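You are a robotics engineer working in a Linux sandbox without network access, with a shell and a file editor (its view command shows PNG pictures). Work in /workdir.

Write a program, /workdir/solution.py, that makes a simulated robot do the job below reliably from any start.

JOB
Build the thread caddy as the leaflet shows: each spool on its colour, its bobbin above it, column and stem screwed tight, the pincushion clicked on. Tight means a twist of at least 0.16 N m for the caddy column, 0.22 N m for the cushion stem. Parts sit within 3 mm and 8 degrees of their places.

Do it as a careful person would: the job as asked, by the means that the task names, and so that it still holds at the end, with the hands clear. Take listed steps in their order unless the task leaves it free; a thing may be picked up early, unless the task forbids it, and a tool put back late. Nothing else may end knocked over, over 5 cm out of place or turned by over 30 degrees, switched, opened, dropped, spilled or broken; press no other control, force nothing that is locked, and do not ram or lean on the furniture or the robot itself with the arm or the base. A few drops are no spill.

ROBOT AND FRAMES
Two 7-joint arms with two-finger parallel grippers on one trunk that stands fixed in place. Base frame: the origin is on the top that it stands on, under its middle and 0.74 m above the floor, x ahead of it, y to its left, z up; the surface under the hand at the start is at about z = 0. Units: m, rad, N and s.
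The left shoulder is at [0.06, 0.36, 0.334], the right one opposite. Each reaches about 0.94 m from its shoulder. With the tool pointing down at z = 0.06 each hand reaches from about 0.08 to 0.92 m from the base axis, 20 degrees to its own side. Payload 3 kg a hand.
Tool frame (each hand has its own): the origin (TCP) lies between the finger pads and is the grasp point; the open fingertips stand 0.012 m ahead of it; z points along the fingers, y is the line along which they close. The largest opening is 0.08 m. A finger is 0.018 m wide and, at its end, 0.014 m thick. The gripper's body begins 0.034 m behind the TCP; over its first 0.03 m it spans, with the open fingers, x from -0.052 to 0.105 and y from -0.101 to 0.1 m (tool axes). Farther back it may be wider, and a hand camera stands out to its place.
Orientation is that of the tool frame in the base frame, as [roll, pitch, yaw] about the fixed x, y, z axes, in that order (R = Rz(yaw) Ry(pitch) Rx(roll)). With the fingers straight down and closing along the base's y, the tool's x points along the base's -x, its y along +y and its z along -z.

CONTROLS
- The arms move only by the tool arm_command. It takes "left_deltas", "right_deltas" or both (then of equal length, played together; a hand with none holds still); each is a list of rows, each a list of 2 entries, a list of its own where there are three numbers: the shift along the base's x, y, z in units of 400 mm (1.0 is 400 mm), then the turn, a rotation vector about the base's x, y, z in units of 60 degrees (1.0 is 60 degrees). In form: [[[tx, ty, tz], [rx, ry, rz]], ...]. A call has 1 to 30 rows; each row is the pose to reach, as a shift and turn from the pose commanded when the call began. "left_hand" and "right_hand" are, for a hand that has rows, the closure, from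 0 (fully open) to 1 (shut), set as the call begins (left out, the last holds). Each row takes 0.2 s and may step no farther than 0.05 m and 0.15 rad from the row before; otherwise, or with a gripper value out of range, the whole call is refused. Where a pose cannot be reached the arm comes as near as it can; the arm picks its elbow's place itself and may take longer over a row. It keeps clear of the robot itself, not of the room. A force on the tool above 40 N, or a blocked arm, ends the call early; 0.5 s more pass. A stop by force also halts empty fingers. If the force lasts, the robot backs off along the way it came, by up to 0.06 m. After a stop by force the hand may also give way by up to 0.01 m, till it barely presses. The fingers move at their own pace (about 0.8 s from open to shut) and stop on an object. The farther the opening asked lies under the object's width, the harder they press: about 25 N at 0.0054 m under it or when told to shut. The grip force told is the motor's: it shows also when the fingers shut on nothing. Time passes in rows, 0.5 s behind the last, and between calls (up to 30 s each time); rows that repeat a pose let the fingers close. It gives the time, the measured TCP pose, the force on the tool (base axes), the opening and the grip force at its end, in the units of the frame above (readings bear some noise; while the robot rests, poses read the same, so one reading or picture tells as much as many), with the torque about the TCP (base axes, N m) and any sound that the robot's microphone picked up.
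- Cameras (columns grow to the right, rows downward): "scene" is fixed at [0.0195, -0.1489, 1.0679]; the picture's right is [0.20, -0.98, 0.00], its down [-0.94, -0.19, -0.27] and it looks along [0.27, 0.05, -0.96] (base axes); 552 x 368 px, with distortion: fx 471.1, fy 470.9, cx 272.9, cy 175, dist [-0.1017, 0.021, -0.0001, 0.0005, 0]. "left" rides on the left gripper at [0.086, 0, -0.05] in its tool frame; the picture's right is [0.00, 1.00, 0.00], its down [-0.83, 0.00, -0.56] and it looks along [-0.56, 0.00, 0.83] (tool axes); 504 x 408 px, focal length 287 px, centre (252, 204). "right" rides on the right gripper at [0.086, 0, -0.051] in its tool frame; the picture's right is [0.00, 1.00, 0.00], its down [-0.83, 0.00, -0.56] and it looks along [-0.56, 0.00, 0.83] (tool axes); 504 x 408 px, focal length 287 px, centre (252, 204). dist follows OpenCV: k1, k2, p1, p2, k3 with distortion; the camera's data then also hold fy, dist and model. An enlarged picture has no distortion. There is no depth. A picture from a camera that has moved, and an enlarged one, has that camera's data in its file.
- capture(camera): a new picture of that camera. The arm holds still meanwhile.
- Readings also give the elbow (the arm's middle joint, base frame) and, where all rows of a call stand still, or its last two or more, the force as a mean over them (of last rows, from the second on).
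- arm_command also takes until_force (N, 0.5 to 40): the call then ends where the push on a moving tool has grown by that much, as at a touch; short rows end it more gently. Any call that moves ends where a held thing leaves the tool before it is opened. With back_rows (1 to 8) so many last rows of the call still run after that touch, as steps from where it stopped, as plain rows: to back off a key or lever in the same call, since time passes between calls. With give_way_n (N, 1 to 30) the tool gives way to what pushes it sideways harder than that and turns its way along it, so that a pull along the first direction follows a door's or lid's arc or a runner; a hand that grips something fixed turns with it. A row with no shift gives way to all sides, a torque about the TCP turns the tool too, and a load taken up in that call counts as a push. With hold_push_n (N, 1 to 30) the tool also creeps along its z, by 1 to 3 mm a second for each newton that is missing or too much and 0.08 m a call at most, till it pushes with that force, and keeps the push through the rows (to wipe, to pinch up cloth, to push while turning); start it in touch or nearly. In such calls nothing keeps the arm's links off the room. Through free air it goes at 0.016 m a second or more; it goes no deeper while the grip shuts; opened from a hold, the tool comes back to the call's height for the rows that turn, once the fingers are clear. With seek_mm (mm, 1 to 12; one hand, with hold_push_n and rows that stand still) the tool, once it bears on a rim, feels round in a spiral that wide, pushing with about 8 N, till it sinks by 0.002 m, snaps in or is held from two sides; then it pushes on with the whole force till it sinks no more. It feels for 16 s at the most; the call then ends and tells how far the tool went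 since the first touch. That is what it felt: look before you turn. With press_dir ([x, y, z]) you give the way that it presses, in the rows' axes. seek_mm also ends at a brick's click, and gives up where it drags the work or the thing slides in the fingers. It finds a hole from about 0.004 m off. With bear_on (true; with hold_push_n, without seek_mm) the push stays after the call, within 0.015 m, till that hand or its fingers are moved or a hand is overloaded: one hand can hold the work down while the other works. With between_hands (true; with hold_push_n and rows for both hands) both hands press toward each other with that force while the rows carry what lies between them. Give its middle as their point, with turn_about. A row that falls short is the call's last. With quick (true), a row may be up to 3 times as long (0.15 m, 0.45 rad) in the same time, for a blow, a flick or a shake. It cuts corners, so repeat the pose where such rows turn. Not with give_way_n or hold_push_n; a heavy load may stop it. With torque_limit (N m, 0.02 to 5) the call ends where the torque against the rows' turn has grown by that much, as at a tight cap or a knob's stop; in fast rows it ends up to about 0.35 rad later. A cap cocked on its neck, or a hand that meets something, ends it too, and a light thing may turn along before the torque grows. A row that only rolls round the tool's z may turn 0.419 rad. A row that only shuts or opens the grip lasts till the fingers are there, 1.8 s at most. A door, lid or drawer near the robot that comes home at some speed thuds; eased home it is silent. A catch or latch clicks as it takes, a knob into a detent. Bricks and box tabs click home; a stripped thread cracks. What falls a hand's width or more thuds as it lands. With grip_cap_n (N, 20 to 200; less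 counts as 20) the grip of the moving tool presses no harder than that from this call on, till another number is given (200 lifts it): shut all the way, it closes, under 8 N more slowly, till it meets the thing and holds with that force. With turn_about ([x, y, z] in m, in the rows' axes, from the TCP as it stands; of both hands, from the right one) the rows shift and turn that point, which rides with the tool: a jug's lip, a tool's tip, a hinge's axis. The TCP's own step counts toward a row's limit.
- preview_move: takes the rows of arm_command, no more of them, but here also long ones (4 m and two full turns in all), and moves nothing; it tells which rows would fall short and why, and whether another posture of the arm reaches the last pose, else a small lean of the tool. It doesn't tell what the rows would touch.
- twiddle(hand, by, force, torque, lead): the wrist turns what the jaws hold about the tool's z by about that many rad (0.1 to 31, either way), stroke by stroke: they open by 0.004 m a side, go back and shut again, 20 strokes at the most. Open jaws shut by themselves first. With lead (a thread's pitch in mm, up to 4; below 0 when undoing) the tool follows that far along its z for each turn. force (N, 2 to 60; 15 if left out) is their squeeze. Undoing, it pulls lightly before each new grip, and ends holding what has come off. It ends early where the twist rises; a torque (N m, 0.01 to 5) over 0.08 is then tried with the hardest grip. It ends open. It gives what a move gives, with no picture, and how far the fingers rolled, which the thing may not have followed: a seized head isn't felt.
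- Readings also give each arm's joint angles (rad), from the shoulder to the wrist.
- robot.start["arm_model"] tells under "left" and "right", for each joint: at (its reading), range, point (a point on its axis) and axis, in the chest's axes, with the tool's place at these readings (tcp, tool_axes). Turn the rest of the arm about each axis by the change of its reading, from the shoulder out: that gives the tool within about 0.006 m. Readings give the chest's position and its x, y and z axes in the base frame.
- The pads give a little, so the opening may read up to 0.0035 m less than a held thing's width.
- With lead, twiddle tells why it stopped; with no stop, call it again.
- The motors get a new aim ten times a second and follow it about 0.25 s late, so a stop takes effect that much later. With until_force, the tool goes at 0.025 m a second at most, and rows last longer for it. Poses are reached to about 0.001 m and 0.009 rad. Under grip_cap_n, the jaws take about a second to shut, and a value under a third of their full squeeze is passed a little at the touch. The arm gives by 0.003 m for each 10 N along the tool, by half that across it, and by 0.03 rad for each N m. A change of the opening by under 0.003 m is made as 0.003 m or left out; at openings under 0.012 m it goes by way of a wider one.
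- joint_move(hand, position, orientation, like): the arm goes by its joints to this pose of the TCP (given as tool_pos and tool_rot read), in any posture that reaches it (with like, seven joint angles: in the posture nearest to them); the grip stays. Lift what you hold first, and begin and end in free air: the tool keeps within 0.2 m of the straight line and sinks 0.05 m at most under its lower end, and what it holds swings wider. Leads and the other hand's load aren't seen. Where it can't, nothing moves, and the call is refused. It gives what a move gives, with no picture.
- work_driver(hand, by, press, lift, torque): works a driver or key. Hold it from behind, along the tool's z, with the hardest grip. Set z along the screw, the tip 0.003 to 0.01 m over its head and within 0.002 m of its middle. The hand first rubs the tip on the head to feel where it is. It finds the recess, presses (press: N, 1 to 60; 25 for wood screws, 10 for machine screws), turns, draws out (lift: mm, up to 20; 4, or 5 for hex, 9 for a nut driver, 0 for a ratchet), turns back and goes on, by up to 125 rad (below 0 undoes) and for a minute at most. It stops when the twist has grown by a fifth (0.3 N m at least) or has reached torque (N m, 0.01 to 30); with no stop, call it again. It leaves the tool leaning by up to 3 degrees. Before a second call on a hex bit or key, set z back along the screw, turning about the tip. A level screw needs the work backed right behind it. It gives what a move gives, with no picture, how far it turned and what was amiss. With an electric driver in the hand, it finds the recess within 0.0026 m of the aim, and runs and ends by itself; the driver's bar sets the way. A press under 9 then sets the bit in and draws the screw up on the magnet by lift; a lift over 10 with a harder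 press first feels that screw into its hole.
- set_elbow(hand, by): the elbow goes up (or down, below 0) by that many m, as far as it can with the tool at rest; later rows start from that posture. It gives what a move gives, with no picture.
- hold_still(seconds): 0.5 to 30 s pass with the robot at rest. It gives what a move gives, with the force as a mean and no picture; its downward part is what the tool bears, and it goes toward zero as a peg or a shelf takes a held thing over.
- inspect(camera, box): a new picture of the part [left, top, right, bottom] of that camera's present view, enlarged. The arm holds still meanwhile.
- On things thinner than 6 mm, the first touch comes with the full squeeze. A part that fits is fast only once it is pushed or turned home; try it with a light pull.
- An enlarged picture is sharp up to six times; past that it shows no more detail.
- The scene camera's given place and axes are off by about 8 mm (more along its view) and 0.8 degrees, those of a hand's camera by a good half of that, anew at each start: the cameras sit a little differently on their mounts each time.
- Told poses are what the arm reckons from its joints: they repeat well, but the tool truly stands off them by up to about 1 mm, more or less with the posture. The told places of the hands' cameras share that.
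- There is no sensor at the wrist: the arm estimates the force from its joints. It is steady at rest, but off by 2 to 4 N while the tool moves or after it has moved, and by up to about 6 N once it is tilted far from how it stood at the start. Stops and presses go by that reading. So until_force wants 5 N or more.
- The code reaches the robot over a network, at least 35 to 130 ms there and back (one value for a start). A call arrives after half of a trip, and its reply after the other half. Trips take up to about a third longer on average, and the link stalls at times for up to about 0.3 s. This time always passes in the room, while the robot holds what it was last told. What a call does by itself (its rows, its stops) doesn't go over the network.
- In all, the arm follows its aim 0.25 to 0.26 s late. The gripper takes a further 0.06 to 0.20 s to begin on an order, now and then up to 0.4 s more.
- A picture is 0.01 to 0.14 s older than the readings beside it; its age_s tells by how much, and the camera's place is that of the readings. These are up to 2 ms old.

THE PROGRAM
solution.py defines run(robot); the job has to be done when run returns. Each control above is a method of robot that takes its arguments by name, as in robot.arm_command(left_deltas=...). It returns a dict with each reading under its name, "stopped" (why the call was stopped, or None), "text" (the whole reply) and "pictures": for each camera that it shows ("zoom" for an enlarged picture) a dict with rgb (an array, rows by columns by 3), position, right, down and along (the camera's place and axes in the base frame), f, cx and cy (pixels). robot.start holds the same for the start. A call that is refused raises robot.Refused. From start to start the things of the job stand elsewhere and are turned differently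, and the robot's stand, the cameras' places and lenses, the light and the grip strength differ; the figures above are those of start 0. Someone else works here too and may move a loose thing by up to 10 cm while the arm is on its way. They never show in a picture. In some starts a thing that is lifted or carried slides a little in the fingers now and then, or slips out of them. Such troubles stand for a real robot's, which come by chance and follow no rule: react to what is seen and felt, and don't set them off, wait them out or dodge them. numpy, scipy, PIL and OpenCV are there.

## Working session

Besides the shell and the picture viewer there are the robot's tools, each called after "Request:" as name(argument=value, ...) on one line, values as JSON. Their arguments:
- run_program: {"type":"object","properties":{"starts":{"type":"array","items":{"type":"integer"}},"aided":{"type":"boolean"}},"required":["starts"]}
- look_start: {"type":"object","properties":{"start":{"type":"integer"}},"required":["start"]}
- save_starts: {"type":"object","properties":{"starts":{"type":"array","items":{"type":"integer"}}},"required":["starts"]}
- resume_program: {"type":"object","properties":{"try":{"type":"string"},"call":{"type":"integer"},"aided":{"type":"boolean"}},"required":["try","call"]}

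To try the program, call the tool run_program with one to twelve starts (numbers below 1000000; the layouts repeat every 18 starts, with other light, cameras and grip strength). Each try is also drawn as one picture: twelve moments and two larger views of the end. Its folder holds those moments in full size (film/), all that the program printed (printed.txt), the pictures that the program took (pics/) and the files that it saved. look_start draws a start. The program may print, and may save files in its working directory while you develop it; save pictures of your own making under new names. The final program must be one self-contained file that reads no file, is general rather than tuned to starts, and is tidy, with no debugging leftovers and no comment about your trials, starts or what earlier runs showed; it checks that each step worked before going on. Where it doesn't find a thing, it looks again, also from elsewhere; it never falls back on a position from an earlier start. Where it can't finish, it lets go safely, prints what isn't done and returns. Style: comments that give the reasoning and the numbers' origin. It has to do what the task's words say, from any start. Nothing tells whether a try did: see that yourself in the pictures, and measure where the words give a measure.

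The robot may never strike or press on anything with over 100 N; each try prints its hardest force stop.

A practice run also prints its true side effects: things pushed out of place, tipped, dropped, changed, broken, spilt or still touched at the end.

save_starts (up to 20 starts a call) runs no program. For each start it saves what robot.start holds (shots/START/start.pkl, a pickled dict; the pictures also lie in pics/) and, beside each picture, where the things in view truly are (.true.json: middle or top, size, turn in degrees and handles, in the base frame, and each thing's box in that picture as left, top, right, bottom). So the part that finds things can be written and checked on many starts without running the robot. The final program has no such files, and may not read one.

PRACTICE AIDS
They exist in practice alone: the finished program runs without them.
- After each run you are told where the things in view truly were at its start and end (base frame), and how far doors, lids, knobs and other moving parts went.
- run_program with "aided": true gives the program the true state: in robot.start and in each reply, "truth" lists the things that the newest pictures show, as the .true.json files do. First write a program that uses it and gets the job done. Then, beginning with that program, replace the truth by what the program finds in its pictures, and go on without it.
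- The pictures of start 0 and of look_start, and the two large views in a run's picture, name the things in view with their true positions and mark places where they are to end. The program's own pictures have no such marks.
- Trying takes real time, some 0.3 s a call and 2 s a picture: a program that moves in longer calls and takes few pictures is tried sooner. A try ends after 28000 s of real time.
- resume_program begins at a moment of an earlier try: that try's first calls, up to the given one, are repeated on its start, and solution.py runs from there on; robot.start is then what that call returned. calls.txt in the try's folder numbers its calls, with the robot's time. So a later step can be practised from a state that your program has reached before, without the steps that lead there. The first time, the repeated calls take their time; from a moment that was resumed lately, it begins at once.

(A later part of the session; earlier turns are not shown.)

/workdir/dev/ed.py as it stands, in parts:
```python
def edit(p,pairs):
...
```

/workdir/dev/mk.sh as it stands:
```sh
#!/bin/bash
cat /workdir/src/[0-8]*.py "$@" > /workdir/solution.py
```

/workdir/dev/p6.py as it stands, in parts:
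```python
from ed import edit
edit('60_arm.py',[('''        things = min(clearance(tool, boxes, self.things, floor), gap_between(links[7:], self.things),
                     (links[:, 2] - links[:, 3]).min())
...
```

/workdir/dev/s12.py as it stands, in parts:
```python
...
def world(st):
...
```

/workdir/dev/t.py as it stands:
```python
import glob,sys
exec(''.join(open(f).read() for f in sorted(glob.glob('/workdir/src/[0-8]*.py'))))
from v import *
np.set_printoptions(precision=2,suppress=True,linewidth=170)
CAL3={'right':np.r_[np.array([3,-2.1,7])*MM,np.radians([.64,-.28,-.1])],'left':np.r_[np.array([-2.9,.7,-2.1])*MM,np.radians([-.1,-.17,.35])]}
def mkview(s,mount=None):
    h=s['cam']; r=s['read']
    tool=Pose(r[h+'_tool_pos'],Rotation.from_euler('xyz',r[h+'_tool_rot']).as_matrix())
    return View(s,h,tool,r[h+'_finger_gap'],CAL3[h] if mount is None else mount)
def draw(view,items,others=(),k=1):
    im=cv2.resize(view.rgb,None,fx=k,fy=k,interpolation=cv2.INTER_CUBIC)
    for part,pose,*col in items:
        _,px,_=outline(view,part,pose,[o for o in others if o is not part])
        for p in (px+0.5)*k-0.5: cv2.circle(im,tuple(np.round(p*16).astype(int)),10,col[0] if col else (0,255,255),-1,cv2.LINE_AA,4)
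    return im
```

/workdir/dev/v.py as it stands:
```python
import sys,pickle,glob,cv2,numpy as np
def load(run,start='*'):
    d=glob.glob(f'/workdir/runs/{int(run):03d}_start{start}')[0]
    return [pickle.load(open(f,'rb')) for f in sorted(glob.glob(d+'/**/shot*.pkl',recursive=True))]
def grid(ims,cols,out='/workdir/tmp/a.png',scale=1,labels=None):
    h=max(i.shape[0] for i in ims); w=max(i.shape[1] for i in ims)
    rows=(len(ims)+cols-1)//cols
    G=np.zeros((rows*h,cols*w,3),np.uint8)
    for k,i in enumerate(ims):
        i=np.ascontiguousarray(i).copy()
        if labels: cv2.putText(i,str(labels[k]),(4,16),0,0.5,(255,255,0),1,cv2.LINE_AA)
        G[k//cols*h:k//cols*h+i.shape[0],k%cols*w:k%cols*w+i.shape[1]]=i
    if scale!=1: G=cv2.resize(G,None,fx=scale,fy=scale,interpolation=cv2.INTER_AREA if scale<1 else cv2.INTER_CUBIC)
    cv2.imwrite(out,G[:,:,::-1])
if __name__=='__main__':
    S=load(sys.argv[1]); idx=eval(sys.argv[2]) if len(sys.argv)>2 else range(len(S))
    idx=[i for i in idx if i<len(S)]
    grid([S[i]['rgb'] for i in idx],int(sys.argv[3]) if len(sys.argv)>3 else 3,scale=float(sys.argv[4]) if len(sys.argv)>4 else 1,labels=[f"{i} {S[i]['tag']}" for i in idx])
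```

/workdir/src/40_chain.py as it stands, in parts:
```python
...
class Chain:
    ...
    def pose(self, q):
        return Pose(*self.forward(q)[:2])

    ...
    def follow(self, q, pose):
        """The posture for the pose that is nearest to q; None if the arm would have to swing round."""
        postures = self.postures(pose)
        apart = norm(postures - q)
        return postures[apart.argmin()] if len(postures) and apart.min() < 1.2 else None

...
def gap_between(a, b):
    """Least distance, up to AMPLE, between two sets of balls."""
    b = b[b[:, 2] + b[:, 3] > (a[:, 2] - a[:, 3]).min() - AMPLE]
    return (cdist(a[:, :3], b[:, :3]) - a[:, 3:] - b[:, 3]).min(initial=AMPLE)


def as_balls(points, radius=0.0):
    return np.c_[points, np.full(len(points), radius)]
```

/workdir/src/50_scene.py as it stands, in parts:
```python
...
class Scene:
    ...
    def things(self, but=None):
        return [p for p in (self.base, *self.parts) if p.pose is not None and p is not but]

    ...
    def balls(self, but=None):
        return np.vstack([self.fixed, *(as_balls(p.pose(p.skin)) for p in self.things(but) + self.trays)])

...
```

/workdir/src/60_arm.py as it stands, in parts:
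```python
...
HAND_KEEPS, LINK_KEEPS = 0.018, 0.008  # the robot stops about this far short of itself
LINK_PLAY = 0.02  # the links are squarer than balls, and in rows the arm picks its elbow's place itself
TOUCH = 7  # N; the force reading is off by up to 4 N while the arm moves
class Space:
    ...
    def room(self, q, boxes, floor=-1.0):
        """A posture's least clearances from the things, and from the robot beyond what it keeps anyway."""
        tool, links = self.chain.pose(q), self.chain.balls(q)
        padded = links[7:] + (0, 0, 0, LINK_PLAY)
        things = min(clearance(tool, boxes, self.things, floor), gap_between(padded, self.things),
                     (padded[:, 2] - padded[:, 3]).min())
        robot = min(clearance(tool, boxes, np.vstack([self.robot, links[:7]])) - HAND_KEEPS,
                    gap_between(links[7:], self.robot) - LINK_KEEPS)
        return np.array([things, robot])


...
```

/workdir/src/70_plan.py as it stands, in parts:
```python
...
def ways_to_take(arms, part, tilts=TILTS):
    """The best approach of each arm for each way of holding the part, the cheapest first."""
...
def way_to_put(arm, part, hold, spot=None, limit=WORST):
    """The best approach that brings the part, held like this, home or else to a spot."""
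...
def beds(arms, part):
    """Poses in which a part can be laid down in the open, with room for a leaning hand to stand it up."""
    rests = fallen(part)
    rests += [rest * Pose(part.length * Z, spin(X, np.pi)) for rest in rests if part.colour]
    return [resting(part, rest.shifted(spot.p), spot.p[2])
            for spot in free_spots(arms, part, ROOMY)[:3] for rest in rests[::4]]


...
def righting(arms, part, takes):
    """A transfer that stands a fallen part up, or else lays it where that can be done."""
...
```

```bash
cd /workdir/dev; cat > s16.py <<'E'
from s12 import *
import t as T_
sc,arms=world(7)
c=sc.parts[0]; c.pose=c.home; c.fitted=True
T_.LINK_PLAY=0
for part in (sc.parts[1],sc.parts[5]):
    t=ways_to_take(arms,part)[0]; w=way_to_put(t.arm,part,t.hold); a=t.arm
    for q in (w.above,a.chain.follow(w.above,w.tool)):
      print(q)
      for k,b in enumerate(a.chain.balls(q)):
        d={p.name:gap_between(b[None],as_balls(p.pose(p.skin))) for p in sc.things()}; d['fixed']=gap_between(b[None],sc.fixed)
        n=min(d,key=d.get)
        if d[n]<.04: print(k,b*1000,n,round(d[n]*1000,1))
ims=[]
for st in range(18):
    p=pickle.load(open(f'/workdir/shots/{st}/start.pkl','rb'))['pictures']['scene']; ims.append(p['rgb'])
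grid(ims,5,scale=.65,labels=list(range(18)))
E
OMP_NUM_THREADS=1 timeout 500 python3 s16.py
```

```text
[ 1.14  0.61  0.23  1.66 -0.17  0.89 -0.94]
[ 1.15  0.77  0.21  1.65 -0.22  0.74 -0.91]
22 [218.61 303.46 167.02  48.  ] column 7.6
[ 1.34  0.44  0.03  1.94 -0.02  0.77 -1.35]
[ 1.35  0.62  0.02  1.93 -0.02  0.6  -1.35]
22 [187.41 249.51 167.02  48.  ] column 7.4
```

View /workdir/tmp/a.png

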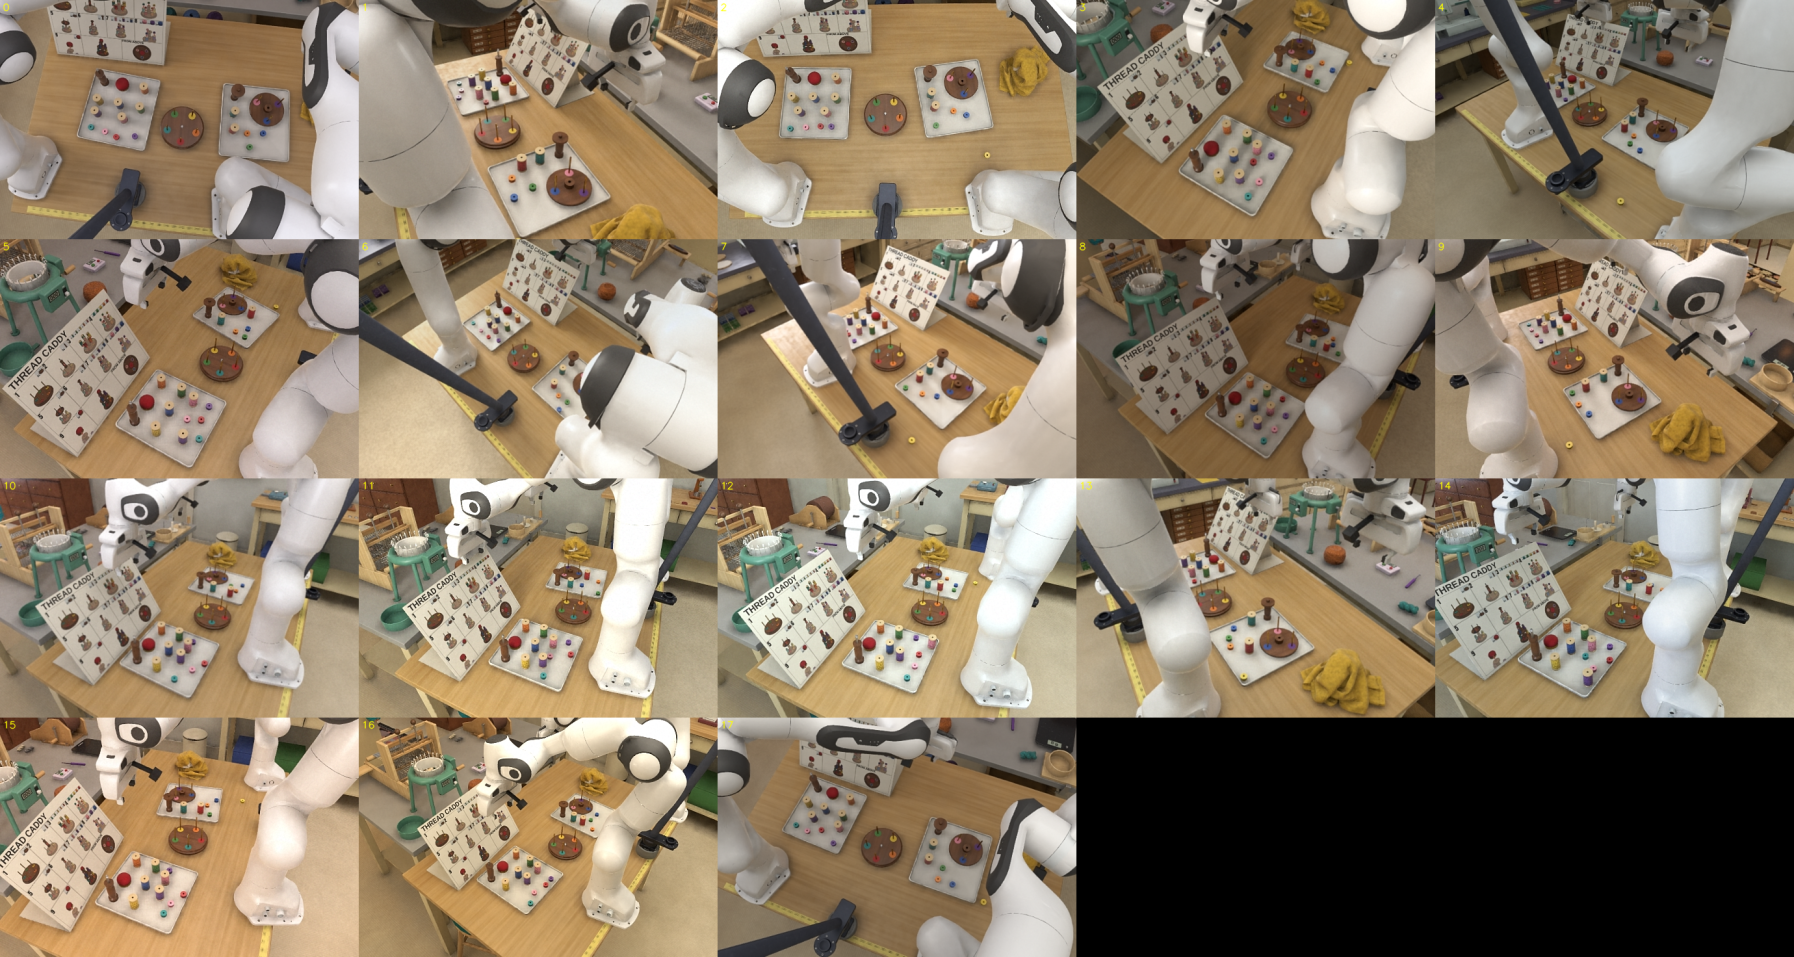

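```bash
cd /workdir/dev; cat > p7.py <<'E'
from ed import edit
edit('60_arm.py',[('''        padded = links[7:] + (0, 0, 0, LINK_PLAY)
''','''        padded = np.vstack([links[7:-3] + (0, 0, 0, ELBOW_PLAY), links[-3:]])
'''),('LINK_PLAY = 0.02  # the links are squarer than balls,','ELBOW_PLAY = 0.02  # elbow and forearm are squarer than balls,')])
E
python3 p7.py;  export OMP_NUM_THREADS=1; (timeout 280 python3 s12.py 0 4 1 2 > ../tmp/o1.txt 2>&1 &) ; timeout 280 python3 s12.py 7 17 6 > ../tmp/o2.txt 2>&1; sleep 5;  cat ../tmp/o1.txt ../tmp/o2.txt | sed 's/ d0//g; s/ hd *-*[0-9]* p//g' | cut -c1-260; cd ..; dev/mk.sh dev/trace.py; python3 -c "import solution"
```

```text
START 0 [ 0.26 -0.13 -0.  ] 2 12855
yellow bobbin [ 0.1  -0.47] |  r 5.61 -0.92 > r 1.96 -0.92 6.5s
red bobbin    [0.18 0.1 ] |  l 3.53 -0.50 > l 1.24 -0.50 8.7s
total 53s
START 4 [0.25 0.25 0.  ] 2 12855
teal bobbin   [0.19 0.59] |  l 1.70 -0.50 > l 0.78 -0.50 to [0.53 0.01] |  r 0.20 0.00 > r 0.70 0.00 7.7s
yellow bobbin [ 0.04 -0.13] |  l 0.41 0.00 > l 0.20 0.00 to [0.53 0.01] |  r 0.20 0.00 > r 0.63 0.00 5.6s
red bobbin    [0.19 0.49] | pink spool r 2.23 0.50 > r 0.76 0.50 to [0.53 0.01] |  l 5.67 -0.50 > l 1.44 -0.50 to [0.28 0.04] |  r 0.21 0.00 > r 0.61 0.00 15.8s
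blue spool    [0.29 0.51] |  l 0.85 0.50 > l 0.76 0.50 to [0.38 0.  ] |  r 0.53 -0.25 > r 3.30 -0.25 8.6s
pink bobbin   [0.19 0.54] |  l 1.80 -0.92 > l 2.83 -0.92 18.8s
purple bobbin [0.24 0.41] |  l 2.79 -0.92 > l 2.33 -0.92 5.7s
total 87s
START 1 [ 0.31  0.1  -0.  ] 2 12855
teal bobbin   [0.29 0.45] |  l 2.24 -0.92 > l 2.50 -0.92 13.5s
total 58s
START 2 [0.31 0.02 0.  ] 2 12855
yellow bobbin [ 0.18 -0.34] |  l 3.94 -0.92 > l 1.91 -0.92 6.6s
START 7 [0.24 0.25 0.  ] 2 12855
teal bobbin   [0.17 0.59] |  l 2.18 -0.70 > l 1.07 -0.70 to [0.51 0.01] |  r 0.20 0.00 > r 0.99 0.00 9.5s
red bobbin    [0.18 0.49] | pink spool r 2.72 0.70 > r 1.06 0.70 to [0.51 0.01] | purple spool l 1.23 -0.50 > l 0.92 -0.50 to [0.5 0.1] |  l 4.01 -0.70 > l 1.08 -0.70 to [ 0.56 -0.03] |  r 0.52 0.00 > r 0.88 0.00 21.2s
blue spool    [0.28 0.51] |  l 1.04 -0.50 > l 0.76 -0.50 to [ 0.38 -0.  ] |  r 0.20 0.00 > r 4.47 0.00 d18 17.5s
pink bobbin   [0.18 0.53] |  l 1.79 -0.92 > l 3.10 -0.92 19.5s
purple bobbin [0.18 0.43] |  l 3.10 -0.92 > l 1.98 -0.92 7.9s
total 106s
START 17 [0.31 0.01 0.  ] 2 12855
total 34s
START 6 [ 0.25  0.13 -0.  ] 2 12855
teal bobbin   [0.21 0.47] |  l 2.25 -0.92 > l 1.54 -0.92 to [ 0.49 -0.01] |  r 0.21 0.00 > r 0.60 0.00 6.6s
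pink bobbin   [0.21 0.4 ] |  l 2.15 -0.92 > l 2.57 -0.92 11.9s
purple bobbin [0.23 0.29] |  r 3.23 0.00 > r 0.90 0.00 4.7s
blue bobbin   [ 0.18 -0.16] |  r 3.91 0.25 > r 1.00 0.25 15.6s
total 71s
```

```bash
cd /workdir && wc -l src/* solution.py && ls
```

```text
Roundabout (random-tree) route planner added; trace updated; dev/m1.py replays close looks, dev/r1.py restore(run,st,shot) restores a state.
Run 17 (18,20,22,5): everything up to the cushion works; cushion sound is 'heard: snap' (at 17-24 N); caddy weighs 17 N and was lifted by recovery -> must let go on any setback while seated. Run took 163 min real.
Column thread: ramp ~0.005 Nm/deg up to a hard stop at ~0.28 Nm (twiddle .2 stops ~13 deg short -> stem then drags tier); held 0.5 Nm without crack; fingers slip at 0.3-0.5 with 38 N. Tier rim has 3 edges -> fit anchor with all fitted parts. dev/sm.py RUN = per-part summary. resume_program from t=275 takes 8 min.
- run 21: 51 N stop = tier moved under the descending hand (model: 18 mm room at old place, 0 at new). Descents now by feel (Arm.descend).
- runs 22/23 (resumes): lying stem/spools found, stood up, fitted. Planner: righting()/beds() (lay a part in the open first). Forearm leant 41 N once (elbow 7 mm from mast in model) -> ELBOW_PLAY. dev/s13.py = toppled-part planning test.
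   143 src/00_head.py
   202 src/10_shapes.py
   176 src/20_view.py
   155 src/30_find.py
   130 src/40_chain.py
   145 src/50_scene.py
   272 src/60_arm.py
   305 src/70_plan.py
   125 src/75_look.py
   344 src/80_job.py
  2089 solution.py
  4086 total
dev
log.txt
pics
runs
shots
solution.py
src
start0
tmp
```

```bash
cd /workdir && cat src/00_head.py src/10_shapes.py
```

```text
"""Builds the thread caddy in the leaflet's order: column, five spools, their
bobbins, tier, stem, three spools, their bobbins, pincushion.

All parts are turned shapes, so one tool measures them all: the edges of a
part's model are fitted to an enlarged picture of a hand camera. A held part and
the pin that it goes on are measured by the same camera from the same place, so
the errors of the camera's mount and of the arm's reckoning cancel.
"""
import copy
import itertools
from contextlib import contextmanager, suppress
from dataclasses import dataclass, replace

import cv2
import numpy as np
from scipy.optimize import least_squares, linear_sum_assignment
from scipy.spatial.distance import cdist
from scipy.spatial.transform import Rotation

MM = 0.001
X, Y, Z = np.eye(3)
CORNERS = np.array(list(itertools.product((0, 1), repeat=3)))
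HANDS = ("left", "right")


class Setback(Exception):
    """A step did not work out; the table is looked over and the step planned anew."""


class Detour(Setback):
    """A setback that disturbed nothing, so that planning anew is enough."""


# ---------------------------------------------------------------- geometry

def spin(axis, angle):
    """Rotation matrix about a unit axis; one for each angle if given many."""
    k = np.array([[0, -axis[2], axis[1]], [axis[2], 0, -axis[0]], [-axis[1], axis[0], 0]])
    a = np.asarray(angle, float)[..., None, None]
    return np.eye(3) + np.sin(a) * k + (1 - np.cos(a)) * (k @ k)


def turn(vector):
    return Rotation.from_rotvec(vector).as_matrix()


def rotvec(matrix):
    return Rotation.from_matrix(matrix).as_rotvec()


def apply(matrix, vector):
    return (matrix @ np.asarray(vector)[..., None])[..., 0]


def flip(matrix):
    return np.swapaxes(matrix, -1, -2)


def dot(a, b):
    return np.einsum("...i,...i->...", a, b)


def norm(v):
    return np.sqrt(dot(v, v))


def unit(v):
    return v / np.maximum(norm(v), 1e-12)[..., None]


def wrap(angle):
    return (angle + np.pi) % (2 * np.pi) - np.pi


def bearing(v):
    return np.arctan2(v[1], v[0])


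def toward(angle):
    return np.array([np.cos(angle), np.sin(angle), 0.0])


def at_height(point, z):
    return np.array([point[0], point[1], z])


def shortest_turn(a, b):
    """The least rotation that takes unit vector a to unit vector b."""
    axis = np.cross(a, b)
    if norm(axis) < 1e-9:
        axis = np.cross(a, X if abs(a[0]) < 0.9 else Y)
    return spin(unit(axis), np.arccos(np.clip(a @ b, -1, 1)))


class Pose:
    """A place p and axes R (columns); a * b is b as seen from a's parent frame."""

    def __init__(self, p, R=None):
        self.p = np.array(p, float)
        self.R = np.eye(3) if R is None else np.array(R, float)

    def __mul__(self, other):
        return Pose(self.p + self.R @ other.p, self.R @ other.R)

    def __call__(self, points):
        return np.asarray(points) @ self.R.T + self.p

    def inverse(self):
        return Pose(-self.R.T @ self.p, self.R.T)

    def local(self, points):
        return (np.asarray(points) - self.p) @ self.R

    def shifted(self, by):
        return Pose(self.p + by, self.R)

    def nudged(self, six):
        """Shifted and turned about its own origin, in the parent's axes."""
        return Pose(self.p + six[:3], turn(six[3:]) @ self.R)

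    def way_to(self, other):
        """The shift and turn that nudge it into the other pose."""
        return np.r_[other.p - self.p, rotvec(other.R @ self.R.T)]

    @property
    def axis(self):
        return self.R[:, 2]

    @property
    def lean(self):
        return np.arccos(np.clip(self.R[2, 2], -1, 1))

    @property
    def lies(self):
        return abs(self.R[2, 2]) < 0.9


def hand_axes(heading, pitch=0.0):
    """Fingers down, the hand camera facing the heading; a positive pitch tips
    the fingers that way too, which lowers the camera."""
    return spin(Z, heading) @ spin(Y, np.pi - pitch)


# ---------------------------------------------------------------- the parts

class Solid:
    """A turned piece. The profile is (radius, height) in mm from the bottom up;
    rings are its sharp edges and colour borders; `at` is its axis in the part."""

    def __init__(self, profile, rings=(), at=(0, 0, 0)):
        self.r, self.h = np.array(profile, float).T * MM
        self.at = np.array(at, float)
        # Other corners of the profile show only where they form the outline.
        closed = np.array([(0, profile[0][1]), *profile, (0, profile[-1][1])], float)
        faces = np.diff(closed, axis=0)[:, ::-1] * [1, -1]
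        self.circles = [(np.array(ring) * MM, None) for ring in rings] + [
            (np.array(corner) * MM, faces[i:i + 2]) for i, corner in enumerate(profile) if i and corner not in rings]

    def moved(self, to):
        twin = copy.copy(self)
        twin.at = to
        return twin

    def edges(self, eye, step):
        """Points and tangents of its rings and of its outline as seen from eye."""
        eye = eye - self.at
        points, tangents = [], []
        for (r, h), faces in self.circles:
            a = np.linspace(0, 2 * np.pi, max(12, int(2 * np.pi * r / step)), endpoint=False)
            if faces is not None:
                facing = faces @ np.array([eye[0] * np.cos(a) + eye[1] * np.sin(a) - r, eye[2] - h + 0 * a])
                a = a[facing[0] * facing[1] < 0]
            points.append(np.c_[r * np.cos(a), r * np.sin(a), h + 0 * a])
            tangents.append(np.c_[-np.sin(a), np.cos(a), 0 * a])
        for r0, h0, r1, h1 in zip(self.r, self.h, self.r[1:], self.h[1:]):
            if h1 - h0 < 2 * MM:
                continue
            # A cone's outline lies where its normal is square to the line of sight.
            cosine = (r0 + (r1 - r0) / (h1 - h0) * (eye[2] - h0)) / max(norm(eye[:2]), 1e-6)
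            if abs(cosine) < 1:
                n = max(1, int(np.hypot(h1 - h0, r1 - r0) / step))
                for a in bearing(eye) + np.arccos(cosine) * np.array([-1, 1]):
                    line = (r1 - r0) * toward(a) + (h1 - h0) * Z
                    points.append(r0 * toward(a) + h0 * Z + np.outer((np.arange(n) + 0.5) / n, line))
                    tangents.append(np.tile(unit(line), (n, 1)))
        return np.vstack(points) + self.at, np.vstack(tangents)

    def hides(self, points, eye, grow):
        """Which points it covers from eye. A line of sight can enter it only
        next to a profile height or where it passes closest to the axis."""
        points = points - self.at
        ray = eye - self.at - points
        rise = np.where(np.abs(ray[:, 2:]) < 1e-6, 1e-6, ray[:, 2:])
        levels = np.r_[self.h - 0.2 * MM, self.h + 0.2 * MM]
        closest = -dot(points[:, :2], ray[:, :2]) / np.maximum(dot(ray[:, :2], ray[:, :2]), 1e-12)
        t = np.clip(np.c_[(levels - points[:, 2:]) / rise, closest], 0.002, 1)
        q = points[:, None] + t[..., None] * ray[:, None]
        inside = norm(q[..., :2]) < np.interp(q[..., 2], self.h, self.r) + grow
        return np.any(inside & (q[..., 2] > self.h[0] + 0.1 * MM) & (q[..., 2] < self.h[-1] - 0.1 * MM), 1)

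    def skin(self, step):
        """Points all over its surface."""
        r, h = np.r_[0, self.r, 0], np.r_[self.h[0], self.h, self.h[-1]]
        profile = np.vstack([np.linspace(a, b, int(norm(b - a) / step) + 1, endpoint=False)
                             for a, b in zip(np.c_[r, h], np.c_[r, h][1:])])
        return np.vstack([circle(r, h, int(2 * np.pi * r / step) + 1) for r, h in profile]) + self.at


class Rim:
    """A tray's rim, 270 by 250 mm, 12 mm high and 4 mm wide."""
    half, h = np.array([0.135, 0.125]), np.array([0.0, 0.012])
    r = half

    def sides(self, step, inset, end):
        points, tangents = [], []
        for axis, sign in itertools.product((0, 1), (-1, 1)):
            along = np.arange(end - self.half[1 - axis], self.half[1 - axis] - end, step)
            points.append(np.outer(along, np.eye(3)[1 - axis]) + sign * (self.half[axis] - inset) * np.eye(3)[axis])
            tangents.append(np.tile(np.eye(3)[1 - axis], (len(along), 1)))
        return np.vstack(points) + self.h[1] * Z, np.vstack(tangents)

    def edges(self, eye, step):
        return self.sides(step, 0, 0.015)

    def hides(self, points, eye, grow):
        return np.zeros(len(points), bool)

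    def skin(self, step):
        """3 mm lower than it is, for the fingertips may rest on it to take a bobbin out of a corner."""
        return np.vstack([self.sides(step, inset, 0)[0] for inset in (0, 4 * MM)]) - 3 * MM * Z


def circle(radius, height, n=16):
    a = np.linspace(0, 2 * np.pi, n, endpoint=False)
    return np.c_[radius * np.cos(a), radius * np.sin(a), np.full(n, height)]


def peg(at):
    return Solid([(2.5, 0), (2.5, 66), (1.3, 68)], [(12.5, 0)], at)


def peg_circle(colours, radius, z):
    """The pegs go round anticlockwise in this order, the first at the part's -x."""
    return {c: radius * toward(np.pi + 2 * np.pi * i / len(colours)) + z * Z for i, c in enumerate(colours)}


# Sizes were measured by triangulation with calibrated hand cameras. The order
# of the colours is the leaflet's, and so is blue above red.
BASE_TOP, COLUMN_TOP, TIER_TOP, HUB_TOP, CAP_TOP = 0.022, 0.088, 0.010, 0.026, 0.078
PEG_LENGTH, SPOOL_LENGTH = 0.068, 0.050
LOWER = peg_circle(("red", "orange", "yellow", "green", "teal"), 0.053, BASE_TOP)
UPPER = peg_circle(("blue", "purple", "pink"), 0.045, TIER_TOP)
COLOURS = (*LOWER, *UPPER)

SHAPES = {
    "spool": [Solid([(14.5, 0), (14.5, 3), (12.5, 5), (14, 6), (14, 44), (12.5, 45), (14.5, 47), (14.5, 50)],
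                    [(3, 0), (14.5, 0), (14.5, 3), (14, 6), (14, 44), (14.5, 47), (14.5, 50), (3, 50)])],
    "bobbin": [Solid([(10.25, 0), (10.25, 1), (9.7, 1), (9.7, 10.7), (10.25, 10.7), (10.25, 11.7)],
                     [(3, 0), (10.25, 0), (10.25, 1), (10.25, 10.7), (10.25, 11.7), (3, 11.7)])],
    "column": [Solid([(15.5, 0), (15.5, 9), (11.7, 16), (13.4, 30), (13.4, 52), (11.7, 74), (15.2, 80),
                      (15.2, 88), (3.9, 88), (3.9, 120), (2.6, 122)],
                     [(15.5, 0), (15.2, 80), (15.2, 88), (3.9, 88), (2.6, 122)])],
    "stem": [Solid([(14, 0), (14, 9), (10.5, 15), (12.3, 26), (12.3, 55), (10.7, 63), (24, 72), (24, 78),
                    (6, 78), (6, 84), (4.2, 86)], [(14, 0), (24, 72), (24, 78), (6, 78), (4.2, 86)])],
    "cushion": [Solid([(23, 0), (23, 9), (24.7, 16), (23.6, 23), (18.5, 30), (11.5, 33), (1, 34)],
                      [(23, 0), (23, 9)])],
    "tier": [Solid([(64, 0), (64, 8), (62, 10), (14, 10), (14, 26)], [(64, 0), (64, 8), (14, 26), (4.25, 26)]),
             *map(peg, UPPER.values())],
    "base": [Solid([(78, 0), (78, 12), (74, 15), (74, 20), (72, 22), (4, 22), (4, 30), (2.8, 31)],
                   [(78, 12), (74, 15), (72, 22), (2.8, 31)]), *map(peg, LOWER.values())],
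    "tray": [Rim()],
}
# The height (mm) of the outline by which each is known from above.
FACES = {"spool": 50, "bobbin": 11.7, "column": 88, "stem": 78, "cushion": 16, "tier": 9, "base": 21, "tray": 12}
# Red, green and blue as the hand cameras see each colour, the strongest scaled to 1.
TINTS = {"red": (1, .40, .38), "orange": (1, .60, .34), "yellow": (1, .83, .35), "green": (.70, 1, .58),
         "teal": (.52, 1, .94), "blue": (.55, .67, 1), "purple": (.88, .60, 1), "pink": (1, .66, .70)}


class Part:
    """A thing on the table. It belongs at `seat` on its anchor, over a pin that
    stands `pin` high above that seat."""

    def __init__(self, kind, colour=None, anchor=None, seat=None, pin=None):
        self.kind, self.colour, self.anchor, self.seat, self.pin = kind, colour, anchor, seat, pin
        self.name = f"{colour} {kind}" if colour else kind
        self.solids = SHAPES[kind]
        self.radius, self.length = self.solids[0].r.max(), self.solids[0].h[-1]
        self.face, self.middle = FACES[kind] * MM, self.length / 2 * Z
        self.skin = np.vstack([s.skin(5 * MM) for s in self.solids])
        self.pose = None  # middle of its underside, z along its axis; None while lost or held
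        self.fitted = False

    @property
    def home(self):
        return self.anchor.pose * Pose(self.seat)

    @property
    def on_pin(self):
        return self.pose is not None and self.anchor.fitted and self.apart(self.pose, self.home) < 7 * MM

    @property
    def keyed(self):
        """Whether a turn about its own axis shows: it has pegs."""
        return len(self.solids) > 1

    def rests_on(self, piece):
        return self is piece or (self.anchor is not None and self.anchor.rests_on(piece))

    def apart(self, a, b):
        """How far apart two of its poses are."""
        points = self.skin if self.keyed else np.outer((0, self.length), Z)
        return norm(a(points) - b(points)).max()

    def at(self, pose):
        twin = copy.copy(self)
        twin.pose = pose
        return twin

    def hides(self, points, eye, pose, grow):
        points, eye = pose.local(points), pose.local(eye)
        return np.any([s.hides(points, eye, grow) for s in self.solids], 0)

    def covers(self, point):
        """Whether the point lies over or under it."""
        ends = self.pose(np.outer(np.linspace(0, self.length, 9), Z))
        return norm((ends - point)[:, :2]).min() < self.radius

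    def edges(self, pose, eye, step):
        """Its visible edge points and their tangents, in its own axes."""
        points, tangents = map(np.vstack, zip(*[s.edges(pose.local(eye), step) for s in self.solids]))
        seen = ~self.hides(pose(points), eye, pose, -0.15 * MM)
        return points[seen], tangents[seen]


def finger_boxes(gap):
    """The two fingers as boxes (low and high corner) in tool axes: pad, then the wider shank."""
    boxes = []
    for y0, y1, z0, z1, x in ((0, 0.015, -0.008, 0.012, 0.009), (0.008, 0.027, -0.04, -0.007, 0.011)):
        for side in (-1, 1):
            low, high = sorted((side * (gap / 2 + y0), side * (gap / 2 + y1)))
            boxes.append(((-x, low, z0), (x, high, z1)))
    return np.array(boxes)
```

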